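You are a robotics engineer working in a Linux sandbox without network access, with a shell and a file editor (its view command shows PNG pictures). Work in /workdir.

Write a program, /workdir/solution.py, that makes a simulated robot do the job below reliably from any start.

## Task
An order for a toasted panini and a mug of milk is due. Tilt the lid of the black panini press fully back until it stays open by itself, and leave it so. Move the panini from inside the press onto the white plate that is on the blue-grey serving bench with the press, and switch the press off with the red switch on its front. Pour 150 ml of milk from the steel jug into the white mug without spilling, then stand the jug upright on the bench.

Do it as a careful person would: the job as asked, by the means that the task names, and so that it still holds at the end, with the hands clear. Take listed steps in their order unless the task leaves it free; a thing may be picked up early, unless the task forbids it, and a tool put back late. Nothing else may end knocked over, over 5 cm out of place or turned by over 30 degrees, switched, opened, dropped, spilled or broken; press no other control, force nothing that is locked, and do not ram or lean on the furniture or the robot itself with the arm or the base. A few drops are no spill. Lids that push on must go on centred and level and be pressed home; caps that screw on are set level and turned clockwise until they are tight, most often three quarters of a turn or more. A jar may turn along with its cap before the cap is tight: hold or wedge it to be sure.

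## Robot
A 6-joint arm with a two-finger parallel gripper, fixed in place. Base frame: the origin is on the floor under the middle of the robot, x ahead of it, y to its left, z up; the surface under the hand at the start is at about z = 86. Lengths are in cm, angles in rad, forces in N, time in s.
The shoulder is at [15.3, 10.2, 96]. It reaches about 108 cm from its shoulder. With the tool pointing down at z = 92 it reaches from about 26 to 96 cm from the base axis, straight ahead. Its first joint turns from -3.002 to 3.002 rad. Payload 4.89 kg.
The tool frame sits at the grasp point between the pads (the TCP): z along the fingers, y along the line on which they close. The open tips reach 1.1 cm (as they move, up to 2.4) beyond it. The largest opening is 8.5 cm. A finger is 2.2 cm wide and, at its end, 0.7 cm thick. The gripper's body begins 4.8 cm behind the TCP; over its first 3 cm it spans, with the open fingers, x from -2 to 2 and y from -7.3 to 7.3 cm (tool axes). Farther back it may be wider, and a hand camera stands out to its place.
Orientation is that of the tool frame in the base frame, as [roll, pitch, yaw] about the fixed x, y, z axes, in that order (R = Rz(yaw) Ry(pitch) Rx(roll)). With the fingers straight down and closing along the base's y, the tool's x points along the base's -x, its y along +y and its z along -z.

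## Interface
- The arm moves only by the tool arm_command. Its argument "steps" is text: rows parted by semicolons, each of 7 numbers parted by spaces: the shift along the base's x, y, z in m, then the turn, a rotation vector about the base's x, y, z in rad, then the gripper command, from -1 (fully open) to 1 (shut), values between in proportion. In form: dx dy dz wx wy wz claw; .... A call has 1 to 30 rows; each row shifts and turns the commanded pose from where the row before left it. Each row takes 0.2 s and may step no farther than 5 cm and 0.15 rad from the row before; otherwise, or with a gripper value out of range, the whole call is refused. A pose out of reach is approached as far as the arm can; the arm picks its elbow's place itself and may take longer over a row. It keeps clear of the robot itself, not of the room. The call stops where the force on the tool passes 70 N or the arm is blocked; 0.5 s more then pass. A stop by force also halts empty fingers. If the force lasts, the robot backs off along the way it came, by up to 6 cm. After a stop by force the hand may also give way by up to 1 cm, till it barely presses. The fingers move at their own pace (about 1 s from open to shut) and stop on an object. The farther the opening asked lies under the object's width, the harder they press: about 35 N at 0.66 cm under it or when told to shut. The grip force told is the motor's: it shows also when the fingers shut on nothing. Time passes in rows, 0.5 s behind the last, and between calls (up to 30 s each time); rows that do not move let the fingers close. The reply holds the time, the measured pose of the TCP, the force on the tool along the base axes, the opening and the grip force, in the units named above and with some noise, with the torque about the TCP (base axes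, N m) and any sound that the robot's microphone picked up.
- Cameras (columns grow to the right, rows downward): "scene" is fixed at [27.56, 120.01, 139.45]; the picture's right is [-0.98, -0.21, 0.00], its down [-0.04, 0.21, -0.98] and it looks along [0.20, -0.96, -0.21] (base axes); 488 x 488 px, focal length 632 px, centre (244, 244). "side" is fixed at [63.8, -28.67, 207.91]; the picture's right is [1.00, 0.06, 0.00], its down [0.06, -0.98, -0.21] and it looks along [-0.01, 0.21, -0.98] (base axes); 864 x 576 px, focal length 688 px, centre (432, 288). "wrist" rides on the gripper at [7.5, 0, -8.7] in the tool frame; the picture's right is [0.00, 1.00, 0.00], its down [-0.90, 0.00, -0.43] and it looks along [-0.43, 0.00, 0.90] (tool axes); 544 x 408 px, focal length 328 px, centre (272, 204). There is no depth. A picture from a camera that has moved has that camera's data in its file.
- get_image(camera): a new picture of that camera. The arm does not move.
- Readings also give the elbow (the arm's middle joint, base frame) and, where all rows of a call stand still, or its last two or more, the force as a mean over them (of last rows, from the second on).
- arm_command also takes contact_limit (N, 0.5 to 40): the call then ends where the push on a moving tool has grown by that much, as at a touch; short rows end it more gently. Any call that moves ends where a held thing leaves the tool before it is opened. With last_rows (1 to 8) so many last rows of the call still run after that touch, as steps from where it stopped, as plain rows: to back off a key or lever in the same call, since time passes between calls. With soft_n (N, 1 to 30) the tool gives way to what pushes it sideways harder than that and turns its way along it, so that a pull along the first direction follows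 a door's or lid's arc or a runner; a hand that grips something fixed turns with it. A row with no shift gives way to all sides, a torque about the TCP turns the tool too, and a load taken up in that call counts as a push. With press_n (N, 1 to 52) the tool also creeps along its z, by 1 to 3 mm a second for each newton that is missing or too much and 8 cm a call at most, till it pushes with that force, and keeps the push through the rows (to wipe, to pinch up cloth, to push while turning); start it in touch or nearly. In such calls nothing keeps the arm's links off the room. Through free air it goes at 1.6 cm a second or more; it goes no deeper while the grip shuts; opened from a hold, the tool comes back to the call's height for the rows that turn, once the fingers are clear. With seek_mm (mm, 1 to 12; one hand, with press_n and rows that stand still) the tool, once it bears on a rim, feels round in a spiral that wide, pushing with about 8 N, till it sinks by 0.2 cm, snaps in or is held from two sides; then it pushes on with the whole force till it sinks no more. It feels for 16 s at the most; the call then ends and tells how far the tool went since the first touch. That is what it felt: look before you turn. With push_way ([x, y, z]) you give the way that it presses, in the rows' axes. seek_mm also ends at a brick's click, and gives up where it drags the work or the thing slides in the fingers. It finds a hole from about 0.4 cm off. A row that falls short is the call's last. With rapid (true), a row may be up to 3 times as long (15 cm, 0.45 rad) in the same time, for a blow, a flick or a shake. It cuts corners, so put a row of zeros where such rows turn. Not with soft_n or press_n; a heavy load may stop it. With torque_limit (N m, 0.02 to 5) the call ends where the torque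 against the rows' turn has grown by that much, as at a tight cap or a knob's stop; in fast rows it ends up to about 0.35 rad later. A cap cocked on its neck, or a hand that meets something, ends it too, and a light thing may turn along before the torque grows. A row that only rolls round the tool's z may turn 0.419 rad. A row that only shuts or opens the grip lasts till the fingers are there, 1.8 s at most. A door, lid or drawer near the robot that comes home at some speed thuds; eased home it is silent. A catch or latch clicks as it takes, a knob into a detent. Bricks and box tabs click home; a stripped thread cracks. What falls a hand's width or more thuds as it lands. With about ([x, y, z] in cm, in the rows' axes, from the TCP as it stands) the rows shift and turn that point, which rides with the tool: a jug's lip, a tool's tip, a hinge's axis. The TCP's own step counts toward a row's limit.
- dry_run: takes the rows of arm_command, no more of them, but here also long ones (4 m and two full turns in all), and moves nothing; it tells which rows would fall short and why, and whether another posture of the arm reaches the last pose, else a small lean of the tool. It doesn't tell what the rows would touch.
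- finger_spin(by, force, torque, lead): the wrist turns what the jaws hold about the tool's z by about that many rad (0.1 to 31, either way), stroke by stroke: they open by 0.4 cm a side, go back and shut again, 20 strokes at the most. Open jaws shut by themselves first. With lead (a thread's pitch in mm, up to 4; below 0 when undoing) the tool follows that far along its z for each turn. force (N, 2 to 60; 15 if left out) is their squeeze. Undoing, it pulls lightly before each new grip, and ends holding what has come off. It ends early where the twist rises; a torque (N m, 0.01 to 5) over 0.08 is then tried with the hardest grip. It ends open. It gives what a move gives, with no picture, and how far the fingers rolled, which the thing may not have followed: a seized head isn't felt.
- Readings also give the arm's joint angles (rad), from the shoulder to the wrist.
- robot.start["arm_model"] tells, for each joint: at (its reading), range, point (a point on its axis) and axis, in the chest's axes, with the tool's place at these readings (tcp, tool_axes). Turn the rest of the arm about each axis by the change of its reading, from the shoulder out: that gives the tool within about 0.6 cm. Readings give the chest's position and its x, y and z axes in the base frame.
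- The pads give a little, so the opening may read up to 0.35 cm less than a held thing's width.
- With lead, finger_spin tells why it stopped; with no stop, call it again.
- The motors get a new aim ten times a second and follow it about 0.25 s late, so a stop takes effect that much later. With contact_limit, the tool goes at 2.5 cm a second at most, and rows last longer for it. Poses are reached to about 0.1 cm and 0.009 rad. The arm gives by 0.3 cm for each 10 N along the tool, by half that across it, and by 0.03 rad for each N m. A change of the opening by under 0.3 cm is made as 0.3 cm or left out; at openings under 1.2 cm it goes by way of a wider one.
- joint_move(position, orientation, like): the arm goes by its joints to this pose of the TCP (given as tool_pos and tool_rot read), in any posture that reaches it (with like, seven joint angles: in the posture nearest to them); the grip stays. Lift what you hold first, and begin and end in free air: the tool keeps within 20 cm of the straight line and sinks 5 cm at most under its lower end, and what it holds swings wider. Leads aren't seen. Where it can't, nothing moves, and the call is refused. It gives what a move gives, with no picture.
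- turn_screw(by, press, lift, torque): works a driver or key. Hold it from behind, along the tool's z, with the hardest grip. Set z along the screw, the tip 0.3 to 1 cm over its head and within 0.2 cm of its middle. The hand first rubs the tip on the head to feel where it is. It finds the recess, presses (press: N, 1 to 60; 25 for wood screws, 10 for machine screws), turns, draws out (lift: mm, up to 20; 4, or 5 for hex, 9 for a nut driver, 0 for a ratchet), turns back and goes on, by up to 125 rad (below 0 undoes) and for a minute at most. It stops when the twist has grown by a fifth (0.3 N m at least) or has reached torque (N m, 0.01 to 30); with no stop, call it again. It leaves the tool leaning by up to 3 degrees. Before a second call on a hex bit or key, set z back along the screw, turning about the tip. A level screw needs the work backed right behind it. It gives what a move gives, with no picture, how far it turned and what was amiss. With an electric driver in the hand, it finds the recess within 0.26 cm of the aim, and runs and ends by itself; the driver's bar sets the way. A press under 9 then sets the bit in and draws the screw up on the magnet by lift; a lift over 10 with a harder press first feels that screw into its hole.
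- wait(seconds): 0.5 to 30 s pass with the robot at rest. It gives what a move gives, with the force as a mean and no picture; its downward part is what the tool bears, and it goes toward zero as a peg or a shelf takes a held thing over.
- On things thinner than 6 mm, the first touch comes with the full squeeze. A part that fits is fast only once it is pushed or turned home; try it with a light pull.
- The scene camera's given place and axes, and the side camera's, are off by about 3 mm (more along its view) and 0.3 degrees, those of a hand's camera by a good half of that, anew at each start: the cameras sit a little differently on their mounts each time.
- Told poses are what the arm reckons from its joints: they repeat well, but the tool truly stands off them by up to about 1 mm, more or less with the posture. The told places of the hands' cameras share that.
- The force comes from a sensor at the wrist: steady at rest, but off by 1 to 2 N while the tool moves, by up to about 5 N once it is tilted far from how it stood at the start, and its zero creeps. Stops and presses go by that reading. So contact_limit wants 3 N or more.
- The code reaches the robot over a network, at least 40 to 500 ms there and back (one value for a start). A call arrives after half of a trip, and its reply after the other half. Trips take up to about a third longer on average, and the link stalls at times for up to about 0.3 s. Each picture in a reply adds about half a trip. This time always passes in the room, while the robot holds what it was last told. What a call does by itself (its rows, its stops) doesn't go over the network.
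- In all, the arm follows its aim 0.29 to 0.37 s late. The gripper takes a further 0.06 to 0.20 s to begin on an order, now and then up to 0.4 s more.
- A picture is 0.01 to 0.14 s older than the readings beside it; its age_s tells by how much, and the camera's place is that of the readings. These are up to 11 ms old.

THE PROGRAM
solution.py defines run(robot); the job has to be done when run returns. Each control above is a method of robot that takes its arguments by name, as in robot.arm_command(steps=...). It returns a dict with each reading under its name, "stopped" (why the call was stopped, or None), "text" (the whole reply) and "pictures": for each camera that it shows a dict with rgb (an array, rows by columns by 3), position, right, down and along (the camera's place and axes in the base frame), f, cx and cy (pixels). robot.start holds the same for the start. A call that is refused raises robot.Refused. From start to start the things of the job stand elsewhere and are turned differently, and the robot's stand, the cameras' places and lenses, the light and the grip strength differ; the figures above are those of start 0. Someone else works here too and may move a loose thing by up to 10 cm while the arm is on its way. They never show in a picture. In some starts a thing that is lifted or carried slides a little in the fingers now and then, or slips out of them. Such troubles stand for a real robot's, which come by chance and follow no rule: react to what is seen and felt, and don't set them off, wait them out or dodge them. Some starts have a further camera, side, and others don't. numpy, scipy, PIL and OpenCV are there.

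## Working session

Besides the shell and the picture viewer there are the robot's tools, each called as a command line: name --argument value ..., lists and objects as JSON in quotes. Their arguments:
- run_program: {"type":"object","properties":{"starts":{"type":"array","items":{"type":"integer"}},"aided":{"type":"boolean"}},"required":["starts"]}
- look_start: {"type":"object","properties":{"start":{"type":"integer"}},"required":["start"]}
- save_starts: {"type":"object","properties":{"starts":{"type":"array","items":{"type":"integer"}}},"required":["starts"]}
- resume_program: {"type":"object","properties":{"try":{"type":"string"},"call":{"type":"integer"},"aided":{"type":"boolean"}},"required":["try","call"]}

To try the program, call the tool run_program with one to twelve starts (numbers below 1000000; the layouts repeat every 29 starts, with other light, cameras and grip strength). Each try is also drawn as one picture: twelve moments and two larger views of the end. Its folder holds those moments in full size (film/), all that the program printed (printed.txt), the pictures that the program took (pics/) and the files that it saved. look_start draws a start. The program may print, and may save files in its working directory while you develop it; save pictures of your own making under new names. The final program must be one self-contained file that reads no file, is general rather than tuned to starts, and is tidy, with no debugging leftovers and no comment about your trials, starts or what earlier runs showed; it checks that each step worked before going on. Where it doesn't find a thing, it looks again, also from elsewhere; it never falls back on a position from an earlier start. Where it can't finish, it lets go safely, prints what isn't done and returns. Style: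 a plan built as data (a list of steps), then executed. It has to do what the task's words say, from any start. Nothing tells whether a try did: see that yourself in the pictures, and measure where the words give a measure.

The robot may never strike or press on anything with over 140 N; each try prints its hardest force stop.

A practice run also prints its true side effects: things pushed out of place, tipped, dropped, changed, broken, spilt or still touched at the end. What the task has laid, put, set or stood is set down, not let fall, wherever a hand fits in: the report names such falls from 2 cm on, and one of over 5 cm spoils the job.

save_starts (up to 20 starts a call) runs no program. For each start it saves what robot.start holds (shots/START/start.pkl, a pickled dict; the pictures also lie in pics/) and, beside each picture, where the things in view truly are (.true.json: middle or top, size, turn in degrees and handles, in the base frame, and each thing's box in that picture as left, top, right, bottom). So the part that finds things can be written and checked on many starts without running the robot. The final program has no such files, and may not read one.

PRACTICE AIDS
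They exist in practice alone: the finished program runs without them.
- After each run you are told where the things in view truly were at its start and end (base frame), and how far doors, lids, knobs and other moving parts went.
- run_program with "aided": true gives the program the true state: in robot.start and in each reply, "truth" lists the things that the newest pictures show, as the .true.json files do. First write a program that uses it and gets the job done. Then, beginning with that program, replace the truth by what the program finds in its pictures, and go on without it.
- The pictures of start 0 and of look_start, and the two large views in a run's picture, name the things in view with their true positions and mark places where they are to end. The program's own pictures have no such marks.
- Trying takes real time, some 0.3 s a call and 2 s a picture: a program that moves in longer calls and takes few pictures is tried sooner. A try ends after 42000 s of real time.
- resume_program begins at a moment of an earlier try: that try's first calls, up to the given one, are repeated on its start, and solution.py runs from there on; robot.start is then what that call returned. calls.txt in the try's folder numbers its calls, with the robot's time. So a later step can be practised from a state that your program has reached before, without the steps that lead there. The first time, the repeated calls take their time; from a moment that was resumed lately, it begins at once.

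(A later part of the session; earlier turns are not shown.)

View /workdir/runs/045_start169/film.png

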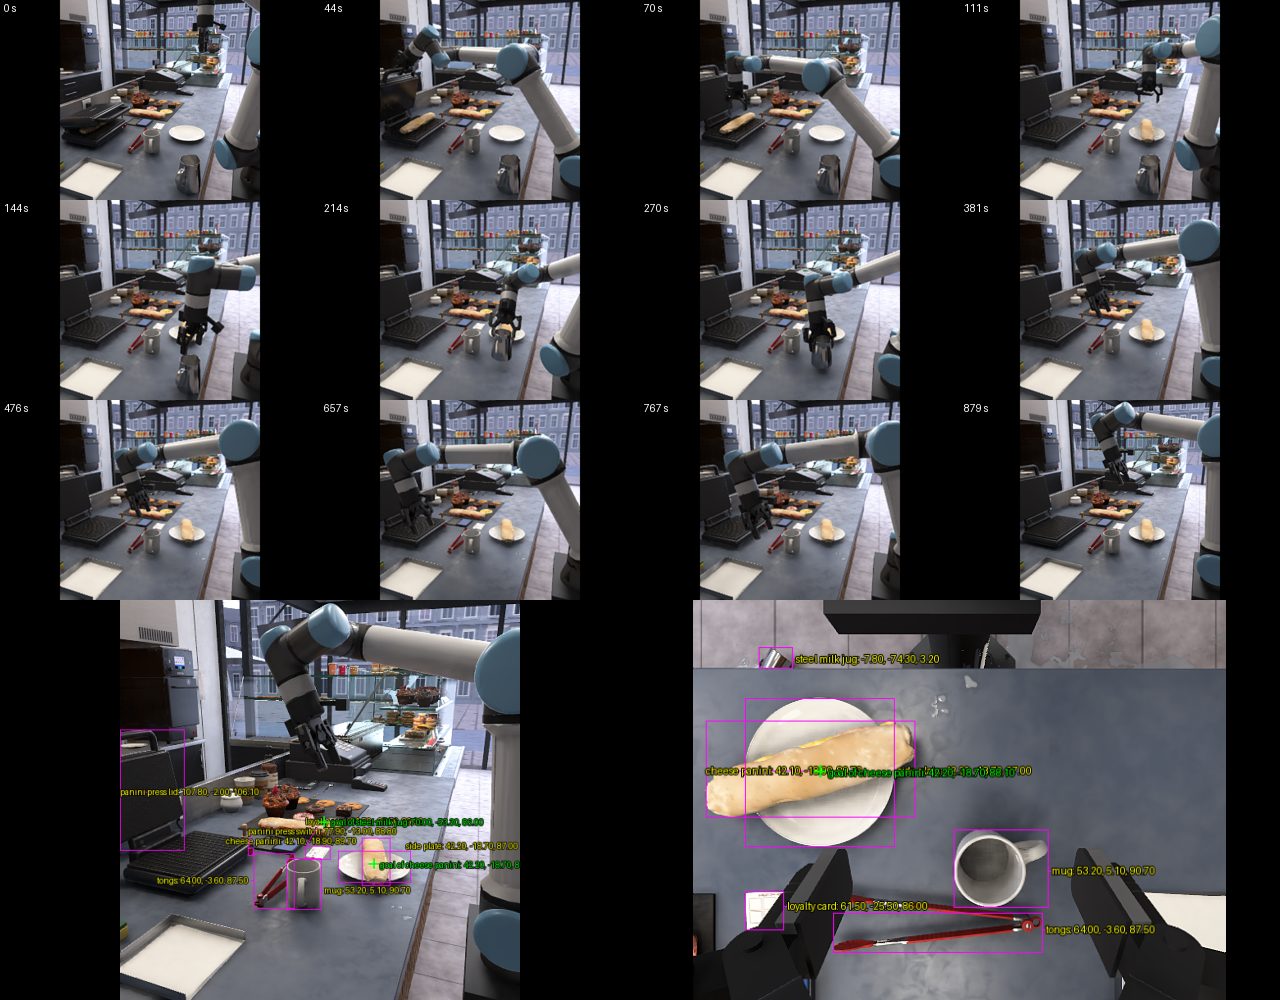

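```bash
cd /workdir && ls && wc -l src/*.py && cat build.sh && ls -d */ | head -50 && find . -maxdepth 2 -name "045*" | head -20
```

```text
__pycache__
build.sh
dev
final_v1.py
final_v2.py
mont.py
pics
runs
shots
showlog.py
solution.py
src
start0
summ.py
tools.py
view
  129 src/a_head.py
  191 src/b_arm.py
   43 src/c_milk.py
  390 src/d_vision.py
  736 src/e_job.py
 1489 total
#!/bin/sh
cd /workdir; cat src/a_head.py src/b_arm.py src/c_milk.py src/d_vision.py src/e_job.py "$@" > solution.py; python3 -m py_compile solution.py && wc -l solution.py
__pycache__/
dev/
pics/
runs/
shots/
src/
start0/
view/
./runs/045_start166
./runs/045_start173
./runs/045_start170
./runs/045_start171
./runs/045_start167
./runs/045_start165
./runs/045_start169
./runs/045_start172
./runs/045_start168
./runs/045_start174
./runs/045_start164
./runs/045_start163
```

```bash
cd /workdir && cat src/a_head.py src/b_arm.py
```

```text
"""Serve a toasted panini and a mug of milk.

Lengths are in cm and angles in rad. Places are in the robot's base frame unless
a comment names another one. Everything is located with the wrist camera.
"""
from collections import namedtuple
from itertools import islice, product, takewhile

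import cv2
import numpy as np
from scipy.ndimage import gaussian_filter1d
from scipy.spatial.transform import Rotation

MILK_ML = 150.0
MILK_SHORTFALL = 8.0  # a pour that is short by more than this is topped up

BENCH = 86.0
UP = np.array([0.0, 0.0, 1.0])
DEG = np.pi / 180

# The gripper, and the wrist camera in the tool frame (axes: right, down, along).
FULL_OPENING = 8.5
CAMERA_PLACE = np.array([7.5, 0.0, -8.72])
CAMERA_AXES = np.array([[0.0, -0.9026, -0.4304], [1.0, 0.0, 0.0], [0.0, -0.4304, 0.9026]])

# The press in its own frame: origin on the bench under the hinge, x to its back.
HINGE = np.array([0.0, 0.0, 7.1])
BAR_REACH, BAR_RADIUS = 30.1, 1.1
BAR_SHUT = 14.2 * DEG
GRILL_MIDDLE = np.array([-15.3, 0.0, 5.8])
SWITCH = np.array([-25.4, -11.0, 2.7])
LAMP = np.array([-24.85, -8.5, 2.7])

PANINI_LENGTH, PANINI_WIDTH, PANINI_HEIGHT = 26.8, 6.3, 3.7
PLATE_RADIUS, PLATE_HEIGHT = 10.0, 2.0

# The mug in its own frame: origin under its axis, x to its handle.
MUG_RADIUS, MUG_BORE, MUG_HEIGHT, MUG_HANDLE = 3.9, 3.5, 9.5, 7.7

# The jug in its own frame: origin under its axis, x to its spout.
JUG_RADIUS, JUG_HEIGHT, JUG_HANDLE = 4.3, 11.0, 8.15
JUG_LIP = np.array([4.3, 0.0, JUG_HEIGHT])
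JUG_HELD_AT = 7.0


class Trouble(Exception):
    """A step did not go as it should."""


# ---------------------------------------------------------------- geometry

def unit(vector):
    vector = np.asarray(vector, float)
    return vector / np.linalg.norm(vector)


def turn(x=0.0, y=0.0, z=0.0):
    """Rotation matrix of a rotation vector."""
    return Rotation.from_rotvec([x, y, z]).as_matrix()


def wrapped(angle):
    return (angle + np.pi) % (2 * np.pi) - np.pi


def heading(yaw):
    return np.array([np.cos(yaw), np.sin(yaw), 0.0])


def axes(z, x):
    """Rotation matrix with the given z axis and an x axis as near to x as can be."""
    z = unit(z)
    x = unit(np.asarray(x, float) - z * np.dot(x, z))
    return np.column_stack([x, np.cross(z, x), z])


class Pose:
    """A rigid placement; `a @ b` chains two, and calling one moves points."""

    def __init__(self, pos=(0.0, 0.0, 0.0), rot=np.eye(3)):
        self.pos, self.rot = np.array(pos, float), np.array(rot, float)

    def __call__(self, points):
        return np.asarray(points, float) @ self.rot.T + self.pos

    def __matmul__(self, other):
        return Pose(self(other.pos), self.rot @ other.rot)

    def inverse(self):
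        return Pose(-self.pos @ self.rot, self.rot.T)

    def shifted(self, shift):
        return Pose(self.pos + shift, self.rot)

    def raised(self, height):
        return self.shifted(height * UP)

    def step_to(self, other):
        """Shift and rotation vector that lead to the other pose."""
        return other.pos - self.pos, Rotation.from_matrix(other.rot @ self.rot.T).as_rotvec()

    def distance(self, other):
        """Distance along the bench."""
        return float(np.hypot(*(other.pos - self.pos)[:2]))

    @property
    def yaw(self):
        return float(np.arctan2(self.rot[1, 0], self.rot[0, 0]))


def standing(x, y, yaw=0.0, height=0.0):
    return Pose([x, y, BENCH + height], turn(z=yaw))


def line(start, end, step=4.0, swing=0.12):
    """Poses along the straight way from start (left out) to end."""
    shift, rotvec = start.step_to(end)
    count = int(max(1, np.ceil(np.linalg.norm(shift) / step), np.ceil(np.linalg.norm(rotvec) / swing)))
    return [Pose(start.pos + shift * k, turn(*(rotvec * k)) @ start.rot)
            for k in np.arange(1, count + 1) / count]


def camera_pose(place, target, down=(1.0, 0.0, 0.0)):
    """Tool pose that puts the wrist camera at a place, looking at a target."""
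    frame = axes(np.subtract(target, place), down)
    rot = np.column_stack([-frame[:, 1], frame[:, 0], frame[:, 2]]) @ CAMERA_AXES.T
    return Pose(place - rot @ CAMERA_PLACE, rot)


# ---------------------------------------------------------------- the arm

ARM_ROOT = np.array([6.0, 0.0, 96.0])
UPPER_ARM, FOREARM, WRIST_LINK, HAND = 42.5, 39.2, 10.0, 24.2
UPPER_ARM_OFFSET, FOREARM_OFFSET, WRIST_OFFSET = 13.8, 0.7, 13.4
TOOL_AT_ZERO = np.array([[-1.0, 0.0, 0.0], [0.0, 0.0, 1.0], [0.0, 1.0, 0.0]])
JOINT_LOW = np.array([-2.9, -1.55, 0.25, -1.05, 0.3, -3.0])
JOINT_HIGH = np.array([2.9, 1.85, 2.76, 4.65, 2.84, 3.0])

# Balls (x, y, z, radius) that cover the hand and its camera, in the tool frame.
HAND_BALLS = np.array(
    [[0, 0, -20, 4.2], [0, 0, -16, 4.2], [0, 0, -12, 4.2], [0, 0, -8, 3.4], [4, 0, -11, 2], [7.8, 0, -10, 2.4]]
    + [[0, side * y, z, r] for side in (-1, 1) for y, z, r in ((5, -6, 2.3), (5.2, -3, 1.7), (4.6, 0, 1.2))])


def joints_for(pose):
    """Joint angles that put the tool at a pose, or None where there are none."""
    wrist = pose.pos - HAND * pose.rot[:, 2] - ARM_ROOT
    radius = np.hypot(wrist[0], wrist[1])
    if radius < WRIST_OFFSET + 2:
        return None
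    pan = np.arctan2(wrist[1], wrist[0]) - np.arcsin(WRIST_OFFSET / radius)
    rot = turn(z=-pan) @ pose.rot
    bend = np.arccos(np.clip(rot[1, 2], -1, 1))
    lean = np.arctan2(-rot[0, 2], -rot[2, 2])
    out = np.sqrt(radius ** 2 - WRIST_OFFSET ** 2) - WRIST_LINK * np.cos(lean)
    up = wrist[2] + WRIST_LINK * np.sin(lean)
    cosine = (out ** 2 + up ** 2 - UPPER_ARM ** 2 - FOREARM ** 2) / (2 * UPPER_ARM * FOREARM)
    if abs(cosine) > 1:
        return None
    elbow = np.arccos(cosine)
    lift = np.arctan2(out, up) - np.arctan2(FOREARM * np.sin(elbow), UPPER_ARM + FOREARM * cosine)
    roll = turn(x=bend) @ turn(y=-lean) @ rot @ TOOL_AT_ZERO.T
    return np.array([pan, lift, elbow, lift + elbow - lean, bend, np.arctan2(roll[0, 2], roll[0, 0])])


def reachable(pose):
    """Joint angles for a pose if they all lie well inside their ranges, else None."""
    joints = joints_for(pose)
    inside = joints is not None and np.all(joints > JOINT_LOW) and np.all(joints < JOINT_HIGH)
    return joints if inside else None


def within_reach(pose):
    """The pose, with the tool leaned outward just as far as the arm needs to reach it."""
    outward = np.cross(unit((pose.pos - ARM_ROOT) * [1, 1, 0]), UP)
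    for lean in np.arange(0, 25, 3) * DEG:
        leaned = Pose(pose.pos, turn(*(lean * outward)) @ pose.rot)
        joints = joints_for(leaned)
        if joints is not None and joints[2] > JOINT_LOW[2] + 0.1:
            return leaned
    return pose


def arm_at(joints):
    """Tool pose at these joint angles, and balls that cover the arm's links."""
    pan, lift, elbow, flex, bend, roll = joints
    lean = lift + elbow - flex
    side = np.array([0.0, 1.0, 0.0])
    middle = UPPER_ARM * np.array([np.sin(lift), 0, np.cos(lift)])
    end = middle + FOREARM * np.array([np.sin(lift + elbow), 0, np.cos(lift + elbow)])
    wrist = end + WRIST_OFFSET * side + WRIST_LINK * np.array([np.cos(lean), 0, -np.sin(lean)])
    balls = [[*(middle * k + UPPER_ARM_OFFSET * side), 7.0 if k in (0, 1) else 5.5] for k in np.linspace(0, 1, 9)]
    balls += [[*(middle + (end - middle) * k + FOREARM_OFFSET * side), 4.5] for k in np.linspace(0, 1, 9)]
    balls += [[*(end + k * side), 5.5] for k in (FOREARM_OFFSET, WRIST_OFFSET / 2, WRIST_OFFSET)]
    balls = np.array(balls + [[*wrist, 5.5]])
    root = Pose(ARM_ROOT, turn(z=pan))
    rot = turn(y=lean) @ turn(x=-bend) @ turn(y=roll) @ TOOL_AT_ZERO
    return root @ Pose(wrist + HAND * rot[:, 2], rot), placed(root, balls)


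def placed(pose, balls):
    return np.column_stack([pose(balls[:, :3]), balls[:, 3]])


def block(pose, middle, half_x, half_y, rounding, height):
    """An upright obstacle with a rounded rectangle for its outline."""
    return [*pose([*middle, 0.0])[:2], pose.yaw, half_x, half_y, rounding, BENCH + height]


def clearance(balls, blocks):
    """Least gap between any of the balls and any of the blocks."""
    if not len(balls) or not len(blocks):
        return np.inf
    x, y, yaw, half_x, half_y, rounding, top = np.array(blocks).T
    dx, dy = balls[:, 0, None] - x, balls[:, 1, None] - y
    out_x = np.abs(dx * np.cos(yaw) + dy * np.sin(yaw)) - half_x
    out_y = np.abs(dy * np.cos(yaw) - dx * np.sin(yaw)) - half_y
    beside = np.hypot(out_x.clip(0), out_y.clip(0)) + np.maximum(out_x, out_y).clip(None, 0) - rounding
    above = balls[:, 2, None] - top
    gap = np.hypot(beside.clip(0), above.clip(0)) + np.maximum(beside, above).clip(None, 0)
    return float(np.min(gap - balls[:, 3, None]))


def path_clearance(poses, blocks, load=np.zeros((0, 4))):
    """Least gap of the arm, the hand and its load on a path; -inf if the arm can't follow it."""
    least, before = np.inf, None
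    for pose in poses:
        joints = reachable(pose)
        if joints is None or (before is not None and np.max(np.abs(joints - before)) > 1.0):
            return -np.inf
        links = arm_at(joints)[1]
        balls = np.vstack([links, placed(pose, HAND_BALLS), placed(pose, load)])
        least = min(least, clearance(balls, blocks), np.min(links[:, 2] - links[:, 3]) - BENCH)
        before = joints
    return least


def swing(start, end, step, swing_step):
    """Poses from start (left out) to end with every joint moving evenly."""
    first, last = joints_for(start), joints_for(end)
    if first is None or last is None:
        return line(start, end, step, swing_step)
    poses = [arm_at(first + (last - first) * k)[0] for k in np.linspace(0, 1, 21)]
    steps = np.array([[np.linalg.norm(part) for part in a.step_to(b)] for a, b in zip(poses, poses[1:])])
    count = int(max(1, np.ceil(20 * np.max(steps / [step, swing_step]))))
    return [arm_at(first + (last - first) * k)[0] for k in np.arange(1, count + 1) / count]


class Arm:
    """Moves the arm and the fingers, and keeps the latest readings."""

    def __init__(self, robot):
        self.robot = robot
        self.reading = robot.start
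        self.opening = FULL_OPENING

    @property
    def pose(self):
        return Pose(self.reading['tool_pos'], Rotation.from_euler('xyz', self.reading['tool_rot']).as_matrix())

    @property
    def width(self):
        return self.reading['width']

    @property
    def squeeze(self):
        return self.reading['grip_force']

    def send(self, steps, **limits):
        """Run (shift, rotation vector) steps; returns why they were stopped, or None."""
        claw = np.clip(1 - 2 * self.opening / FULL_OPENING, -1, 1)
        rows = [' '.join('%.5f' % value for value in (*shift / 100, *rotvec, claw)) for shift, rotvec in steps]
        for first in range(0, len(rows), 30):
            self.reading = self.robot.arm_command(steps='; '.join(rows[first:first + 30]), **limits)
            if self.reading['stopped']:
                return self.reading['stopped']
        return None

    def steps_through(self, poses, step=4.8, swing_step=0.145):
        dense = [self.pose]
        for pose in poses:
            dense += line(dense[-1], pose, step, swing_step)
        return [a.step_to(b) for a, b in zip(dense, dense[1:])]

    def follow(self, poses, step=4.8, swing_step=0.145):
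        """Go through the poses, expecting to meet nothing."""
        stopped = self.send(self.steps_through(poses, step, swing_step))
        if stopped:
            raise Trouble('a move was stopped: ' + stopped)

    def move(self, pose, step=4.0, swing_step=0.12):
        self.follow([pose], step, swing_step)

    def feel(self, pose, force, step=0.3):
        """Go slowly towards a pose; tells whether something was touched on the way."""
        return bool(self.send(self.steps_through([pose], step), contact_limit=force))

    def grip(self, opening):
        self.opening = opening
        self.send([(np.zeros(3), np.zeros(3))])

    def wait(self, seconds):
        self.reading = self.robot.wait(seconds=seconds)

    def route(self, goal, blocks, load=np.zeros((0, 4)), step=4.5, swing_step=0.135):
        """The lowest way to a pose that keeps clear of the blocks, or None."""
        start = self.pose
        ends = [path_clearance([pose], blocks, load) for pose in (start, goal)]
        wanted = min([3.0] + [gap - 0.3 for gap in ends if np.isfinite(gap)])
        for height in BENCH + np.array([0, 18, 24, 30, 38, 46]):
            first, last = (within_reach(pose.raised(height - pose.pos[2])) if height > pose.pos[2] else pose
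                           for pose in (start, goal))
            poses = [] if first is start else line(start, first, step, swing_step)
            poses += swing(first, last, step, swing_step)
            poses += [] if last is goal else line(last, goal, step, swing_step)
            if path_clearance(poses, blocks, load) >= wanted:
                return poses
        return None
```

```bash
cd /workdir && sed -n 1,380p src/e_job.py
```

```text
# ---------------------------------------------------------------- the job

def ring_of_balls(radius, height, size, count=12):
    return [[*(radius * heading(angle))[:2], height, size] for angle in np.arange(count) * 2 * np.pi / count]


# Balls that cover the things that are carried, each in its own frame.
LOADS = {
    None: np.zeros((0, 4)),
    'panini': np.array([[x, y, PANINI_HEIGHT / 2, PANINI_HEIGHT / 2]
                        for x in np.linspace(-11.6, 11.6, 9) for y in (-1.4, 1.4)]),
    'jug': np.array(ring_of_balls(3.8, 0.5, 0.5) + ring_of_balls(3.4, 4.0, 0.7) + ring_of_balls(3.0, 8.0, 0.6)
                    + [[-5.5, 0, 3.8, 0.9], [-7.2, 0, 5.5, 0.9], [-7.3, 0, 8.0, 0.9], [-5.5, 0, 9.0, 0.9]]),
}

# The tool in the jug's frame: the fingers straddle the body and the rim wedges
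# between their links, so that the jug cannot swing.
JUG_GRIP = Pose(JUG_HELD_AT * UP, axes([np.sin(20 * DEG), 0, -np.cos(20 * DEG)], [1, 0, 0]))

# Camera places (x, y, height over the bench) for looking over the bench.
SURVEYS = (((47, -26, 47), (47, -1, 47), (47, 24, 47)),
           ((36, 36, 40), (56, 36, 40), (56, 12, 40), (36, 12, 40),
            (36, -12, 40), (56, -12, 40), (56, -36, 40), (36, -36, 40)))
# Shifts of the viewpoint when a thing does not show where it was.
AROUND = ((0, 0), (9, 0), (0, 9), (-9, 0), (0, -9))


def panini_grip(lean):
    """The tool in the panini's frame, leaned about its length; the lower finger stays just off the ground."""
    middle = Pose(PANINI_HEIGHT / 2 * UP, turn(x=lean))
    return middle @ Pose((0.45 + 3.4 * abs(np.sin(lean))) * UP, axes(-UP, [1, 0, 0]))


def turning_over(panini, roll, twist):
    """Tool poses that stand the panini on its -x end, twist it half round, and lay it back on the plate.

    It pivots between the fingertips, while its far end rests on the plate's rim and then on the bench."""
    rests = (([-PLATE_RADIUS, 0, 0.2], 1.65), ([-PANINI_LENGTH / 2, 0, 0.2 - PLATE_HEIGHT], 1.0))

    def tool(rise, spin):
        tips = max((rest + turn(y=-rise) @ [PANINI_LENGTH / 2 - 5.1 - rest[0], 0, over] for rest, over in rests),
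                   key=lambda point: point[2]) - 0.15 * np.sin(rise) * UP
        slant = np.interp(rise, [0, np.pi / 2], [50 * DEG, 0])
        return panini @ Pose(tips, turn(y=slant) @ axes(-UP, heading(roll + spin))) @ Pose([0, 0, -1.6])

    rises = np.linspace(0, np.pi / 2, 31)
    return ([tool(rise, 0) for rise in rises] + [tool(rises[-1], spin) for spin in np.linspace(0, twist, 25)]
            + [tool(rise, twist) for rise in rises[::-1]])


def carries(start, goal):
    """(cost, poses) of the ways on which the jug might be carried, cheapest first.

    A jug that hangs askew is righted at once or, as a second choice, along the way."""
    along = (goal.pos - start.pos) * [1, 1, 0]
    sideways = np.cross(UP, along) / max(np.linalg.norm(along), 1e-6)
    short = wrapped(goal.yaw - start.yaw)
    askew = standing(0, 0, start.yaw).step_to(start)[1] @ turn(z=start.yaw)
    options = product((2.0, 4.5, 7.0, 12.5), (0, 7, -7, 14, -14), (short, short - np.copysign(2 * np.pi, short)),
                      (0, 1) if np.linalg.norm(askew) > 3 * DEG else (0,))

    def cost(option):
        height, bulge, spin, late = option
        return 1.5 * height + abs(bulge) / 4 + max(0.0, -bulge * sideways[0]) / 2 + 2 * abs(spin) + 4 * late

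    for option in sorted(options, key=cost):
        height, bulge, spin, late = option
        count = int(max(np.hypot(np.linalg.norm(along), 2.4 * bulge) / 1.6, abs(spin) / 0.07)) + 4
        shares = np.linspace(0, 1, count + 1)
        way = []
        for share in shares - np.sin(2 * np.pi * shares) / (4 * np.pi):
            x, y, _ = start.pos + share * along + bulge * np.sin(np.pi * share) * sideways
            tilt = late * (1 - share) * askew
            base = standing(x, y, start.yaw + share * spin, height + JUG_RADIUS * np.sin(np.linalg.norm(tilt)))
            way.append(base @ Pose(rot=turn(*tilt)))
        yield cost(option), line(start, way[0], 1.2) + way[1:] + line(way[-1], goal, 1.2)


class Job:
    """What is known of the scene, and the steps that change it."""

    def __init__(self, robot):
        self.robot = robot
        self.arm = Arm(robot)
        self.mount = Pose(CAMERA_PLACE, CAMERA_AXES)
        self.things = {}
        self.lid_up = False
        self.held = None
        self.grasp = Pose()
        self.cheese = None  # the side of the panini on which its cheese showed in the press
        self.upside_down = False
        self.switch_force = 14.0
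        self.jug_home = self.pour = None
        self.seat = self.seat_width = None  # where the held jug shows in the hand, and the opening then
        self.spare = None  # how much milk is to stay in the jug
        self.in_mug, self.gauged, self.poured_in_full = 0.0, True, False

    # -- getting about

    def blocks(self, without=()):
        """Obstacles on the bench."""
        known = {name: pose for name, pose in self.things.items() if name != self.held and name not in without}
        found = []
        if 'press' in known:
            press = known['press']
            lid = block(press, (3.5, 0), 5, 15, 0, 38) if self.lid_up else block(press, (-15, 0), 15.5, 15, 0, 16)
            found += [block(press, (-11.7, 0), 13.2, 15, 0, 7), lid]
            if 'utensils' not in without:
                found += [block(press, (-10, 0), 35, 80, 0, 3.3)]
        if 'plate' in known:
            found += [block(known['plate'], (0, 0), 0, 0, PLATE_RADIUS, PLATE_HEIGHT)]
        if 'panini' in known:
            top = known['panini'].pos[2] - BENCH + PANINI_HEIGHT
            found += [block(known['panini'], (0, 0), PANINI_LENGTH / 2 - 2, PANINI_WIDTH / 2 - 2, 2, top)]
        if 'mug' in known:
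            found += [block(known['mug'], (0, 0), 0, 0, MUG_RADIUS, MUG_HEIGHT),
                      block(known['mug'], (MUG_HANDLE - 2.7, 0), 2, 0, 0.8, MUG_HEIGHT - 1)]
        if 'jug' in known:
            found += [block(known['jug'], (0, 0), 0, 0, JUG_RADIUS, JUG_HEIGHT),
                      block(known['jug'], (2.8 - JUG_HANDLE, 0), 2, 0, 0.8, JUG_HEIGHT - 1)]
        return found

    def load(self):
        return placed(self.grasp, LOADS[self.held])

    def holding_at(self, pose):
        """The tool pose that puts the held thing at a pose."""
        return pose @ self.grasp.inverse()

    def travel(self, goal):
        pace = (2.5, 0.09) if self.held else (4.5, 0.135)
        way = self.arm.route(goal, self.blocks(), self.load(), *pace)
        if way is None:
            raise Trouble('there is no free way to %s' % np.round(goal.pos))
        self.arm.follow(way)

    def hand_is_empty(self):
        return self.arm.squeeze < 0.9 or self.arm.width < FULL_OPENING / 2

    def check_held(self):
        if self.hand_is_empty():
            raise Trouble('the %s slipped from the fingers' % self.held)

    def release(self):
        """Let go of what is held where it is, and draw the hand up."""
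        pose = self.arm.pose @ self.grasp
        height = support_height(pose, self.things) if self.held == 'panini' else 0.0
        self.things[self.held] = standing(*pose.pos[:2], pose.yaw, height)
        self.held, self.grasp, self.pour = None, Pose(), None
        self.arm.grip(FULL_OPENING)
        self.arm.move(self.arm.pose.raised(2), step=0.7)
        self.arm.move(within_reach(self.arm.pose.raised(7)), step=2.5)

    # -- looking

    def look(self):
        picture = self.robot.get_image(camera='wrist')['pictures']['wrist']
        return View(picture, self.arm.pose, self.mount, self.arm.width, self.held, self.grasp)

    def look_from(self, poses):
        """A view from the first of these poses that the arm can take, or None."""
        for pose in poses:
            if path_clearance([pose], self.blocks(), self.load()) > 1.5:
                self.travel(pose)
                return self.look()
        return None

    def look_down(self, x, y, height):
        return self.look_from([camera_pose(np.array([x, y, BENCH + height]), [x, y, BENCH])])

    def align_camera(self):
        """Correct the camera's place on the hand by where the open fingers show against the bench."""
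        views = [self.look_down(33.0, y, 36) for y in (-12, 0, 12)]
        offsets = [offset for offset in map(finger_offset, filter(None, views)) if offset is not None]
        if offsets:
            self.mount = self.mount.shifted(-np.median(offsets, axis=0))

    def viewpoints(self, name, place):
        """Tool poses, best first, from which a thing at this place shows well."""
        if name == 'press':
            return [camera_pose(place + [-back, 0, height], place + [-22, 0, 6])
                    for back, height in ((38, 42), (42, 40), (46, 38))]
        if name == 'panini':
            yaw = self.things['panini'].yaw
            return [camera_pose(place + 6 * heading(yaw + flip) + [-back, 0, 29], place, -heading(yaw + flip))
                    for back in (0, 5, 10, 15) for flip in self.by_ease(yaw, place)]
        if self.held:
            rot = turn(z=(self.arm.pose @ self.grasp).yaw)
            offsets = [[-11, 0, 13.5]] if self.held == 'jug' else [[0, 8, 13], [0, -8, 13]]
            poses = [self.holding_at(Pose(place + rot @ offset, rot)) for offset in offsets]
            return sorted(poses, key=self.arm.pose.distance)
        height = 40 if name == 'plate' else 30
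        return [camera_pose(place + [back, 0, height], place + [1.5, 0, 6]) for back in (0, 4, -4)]

    def by_ease(self, yaw, place):
        """The two ways round (0, pi) of a hand along this yaw, the less twisted first."""
        inward = np.arctan2(-place[1], ARM_ROOT[0] - place[0])
        return sorted((0.0, np.pi), key=lambda flip: abs(wrapped(yaw + flip - inward - 0.2)))

    def spot(self, name, view, reach):
        """Look for a thing in one view, within reach of its last place; keeps and returns what is found."""
        found = FINDERS[name]([view], self.things[name], reach, self.things)
        if found is not None:
            self.things[name] = found
        return found

    def locate(self, name):
        """Find a thing anew from close by: where it was, else around there, else anywhere."""
        missed = 0
        for _ in range(12):
            if name not in self.things:
                seek = self.seek_panini if name == 'panini' else self.survey
                seek()
            last = self.things[name]
            view = self.look_from(self.viewpoints(name, last.pos + [*AROUND[missed], 0]))
            found = view and self.spot(name, view, 14.0)
            if found and not missed and found.distance(last) < 1.5:
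                return found
            missed = 0 if found else missed + 1
            if missed == len(AROUND):
                if self.held:
                    break
                del self.things[name]
                missed = 0
        raise Trouble('the %s was not found' % name)

    def survey(self):
        """Look over the bench until the press, the plate, the mug and the jug are known."""
        if self.arm.pose.pos[2] < BENCH + 30:
            self.arm.move(self.arm.pose.raised(min(15.0, BENCH + 30 - self.arm.pose.pos[2])))
        self.arm.opening = 0.0
        for places, far_end in zip(SURVEYS, (standing(105, -5), standing(95, -15))):
            if self.arm.pose.pos[1] > 0:
                places = places[::-1]
            views = list(filter(None, [self.look_down(*place) for place in places]))
            for name in ('plate', 'mug', 'jug'):
                if name not in self.things:
                    self.note(name, FINDERS[name](views, standing(45, 0), 55.0, self.things))
            if 'press' not in self.things:
                view = self.look_from(self.viewpoints('press', far_end.pos))
                self.note('press', view and find_press([view], far_end, 20.0, self.things))
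            missing = [name for name in ('press', 'plate', 'mug', 'jug') if name not in self.things]
            if not missing:
                self.arm.opening = FULL_OPENING
                return
        raise Trouble('not found: ' + ', '.join(missing))

    def note(self, name, pose):
        if pose is not None:
            self.things[name] = pose

    # -- the lid

    def at_bar(self, angle, pitch):
        """Tool pose with the lid's bar between the fingers, the hand pitched down by `pitch`."""
        press = self.things['press']
        along = np.clip(press.inverse()(ARM_ROOT)[1], -4, 4)
        place = HINGE + [-BAR_REACH * np.cos(angle), along, BAR_REACH * np.sin(angle)]
        return press @ Pose(place, axes([np.cos(pitch), 0, -np.sin(pitch)], [0, -1, 0]))

    def lid_arc(self):
        """Tool poses that lead the bar up and over, flattening the hand as its reach runs out."""
        poses, pitch = [], 45 * DEG
        for degrees in [*range(17, 60, 3), *np.arange(60, 100.1, 1.25)]:
            pitch = min(pitch, np.interp(degrees, [60, 78, 88, 100], [45, 40, 35, 22]) * DEG)
            while pitch > 10 * DEG and reachable(self.at_bar(degrees * DEG, pitch)) is None:
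                pitch -= DEG
            if pitch <= 10 * DEG:
                break
            poses.append(self.at_bar(degrees * DEG, pitch))
        return poses

    def open_lid(self):
        self.arm.opening = 0.0
        self.locate('press')
        start, arc = self.at_bar(BAR_SHUT, 45 * DEG), self.lid_arc()
        self.arm.opening = 4.6
        self.travel(start @ Pose([0, 0, -9]))
        self.arm.move(start @ Pose([0, 0, -4.5]))
        if self.arm.feel(start, 8):
            self.arm.move(start @ Pose([0, 0, -9]))
            raise Trouble("the fingers did not get round the lid's bar")
        # The bar rides loosely between the fingers; a firm grip would drag the press.
        self.arm.grip(2 * BAR_RADIUS + 0.7)
        if self.arm.send(self.arm.steps_through(arc)):
            reached = int(np.argmin([np.linalg.norm(pose.pos - self.arm.pose.pos) for pose in arc]))
            self.arm.follow(arc[reached::-1] + [start, start @ Pose([0, 0, -9])])
            raise Trouble('the lid stuck on its way up')
        self.arm.wait(1)
        self.arm.move(arc[-1] @ Pose([0, 0, -8]), step=2)
        self.lid_up = True
        self.arm.opening = FULL_OPENING

    def lid_is_open(self):
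        press = self.things['press']
        for back in (40, 45):
            view = self.look_from([camera_pose(press([-back, 0, 40]), press([-6, 0, 12]))])
            if view and (lid_angle(view, press) or 0.0) > 92 * DEG:
                return True
        self.lid_up = False
        return False

    # -- the panini

    def seek_panini(self):
        """Look for the panini on the grill, and from there along the way to the plate."""
        grill = self.things['press'] @ Pose(GRILL_MIDDLE, turn(z=np.pi / 2))
        for place in [grill] + line(grill, Pose(self.things['plate'].pos, grill.rot), step=14):
            self.things['panini'] = place
            view = self.look_from(self.viewpoints('panini', place.pos))
            if view and self.spot('panini', view, 14.0):
                return
        del self.things['panini']
        raise Trouble('the panini was not found')

    def way_to_panini(self):
        """The tool pose that gets at the panini with the least lean, and that lean."""
        panini, blocks = self.things['panini'], self.blocks(['panini', 'plate', 'utensils'])
        for lean in np.array([0, 6, -6, 11, -11, 16, -16]) * DEG:
            for flip in self.by_ease(panini.yaw, panini.pos):
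                grip = panini @ Pose(rot=turn(z=flip)) @ panini_grip(lean)
                if path_clearance([grip.raised(h) for h in (3.3, 0)], blocks) > -1:
                    return grip, lean
        raise Trouble('the panini lies where the hand cannot take it')

    def take_panini(self):
        self.arm.opening = FULL_OPENING
        panini = self.locate('panini')
        if self.cheese is None:
            self.cheese = cheese_side(self.look(), panini)
        grip, lean = self.way_to_panini()
        self.travel(within_reach(grip.raised(8)))
        seen = self.spot('panini', self.look(), 6.0)
        if seen is None or seen.distance(panini) > 2.0:
            raise Trouble('the panini has moved')
        self.arm.move(grip.raised(3.3))
        blocked = not lies_at(self.look(), panini)
        if blocked or (self.arm.feel(grip, 3, step=0.35) and self.arm.pose.pos[2] > grip.pos[2] + 1):
            self.arm.move(within_reach(grip.raised(8)))
            raise Trouble('the way down to the panini is not free')
        self.squeeze_gently(PANINI_WIDTH * np.cos(lean) + 0.5 * PANINI_HEIGHT * abs(np.sin(lean)))
        self.held, self.grasp = 'panini', self.arm.pose.inverse() @ panini
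        self.arm.move(self.arm.pose.raised(3), step=0.8)
        self.check_held()

    def squeeze_gently(self, width, force=4.2):
        """Close on the panini just enough to hold it."""
        for opening in np.arange(width - 0.15, PANINI_WIDTH - 1.1, -0.03):
            self.arm.grip(opening + 0.6)
            self.arm.grip(opening)
            self.arm.wait(0.5)
            if self.arm.squeeze > force:
                return
        raise Trouble('the fingers did not find the panini')

    def on_plate(self):
        """The panini's pose on the plate that leaves the most room and needs the least turn."""
        plate, now = self.things['plate'], (self.arm.pose @ self.grasp).yaw
        others = self.blocks(['plate', 'press'])

        def merit(pose):
            if reachable(self.holding_at(pose)) is None or reachable(self.holding_at(pose.raised(12))) is None:
                return -np.inf
            room = path_clearance([self.holding_at(pose)], others, self.load())
            spare = clearance(placed(pose, LOADS['panini']), self.blocks(['plate']))
            return min(room, 3) * 4 + min(spare, 12) - 2 * abs(wrapped(pose.yaw - now))

        return max((Pose(plate.pos + 1.8 * UP, turn(z=now + k * 15 * DEG)) for k in range(-8, 9)), key=merit)

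    def put_panini(self):
        for _ in range(4):
            goal = self.holding_at(self.on_plate())
            self.travel(goal.raised(11))
            self.check_held()
            self.locate('plate')
            if self.holding_at(self.on_plate()).distance(goal) > 1.5:
                continue
            plate = self.things['plate']
            goal = self.holding_at(self.on_plate())
            self.arm.move(goal.raised(3), step=2)
```

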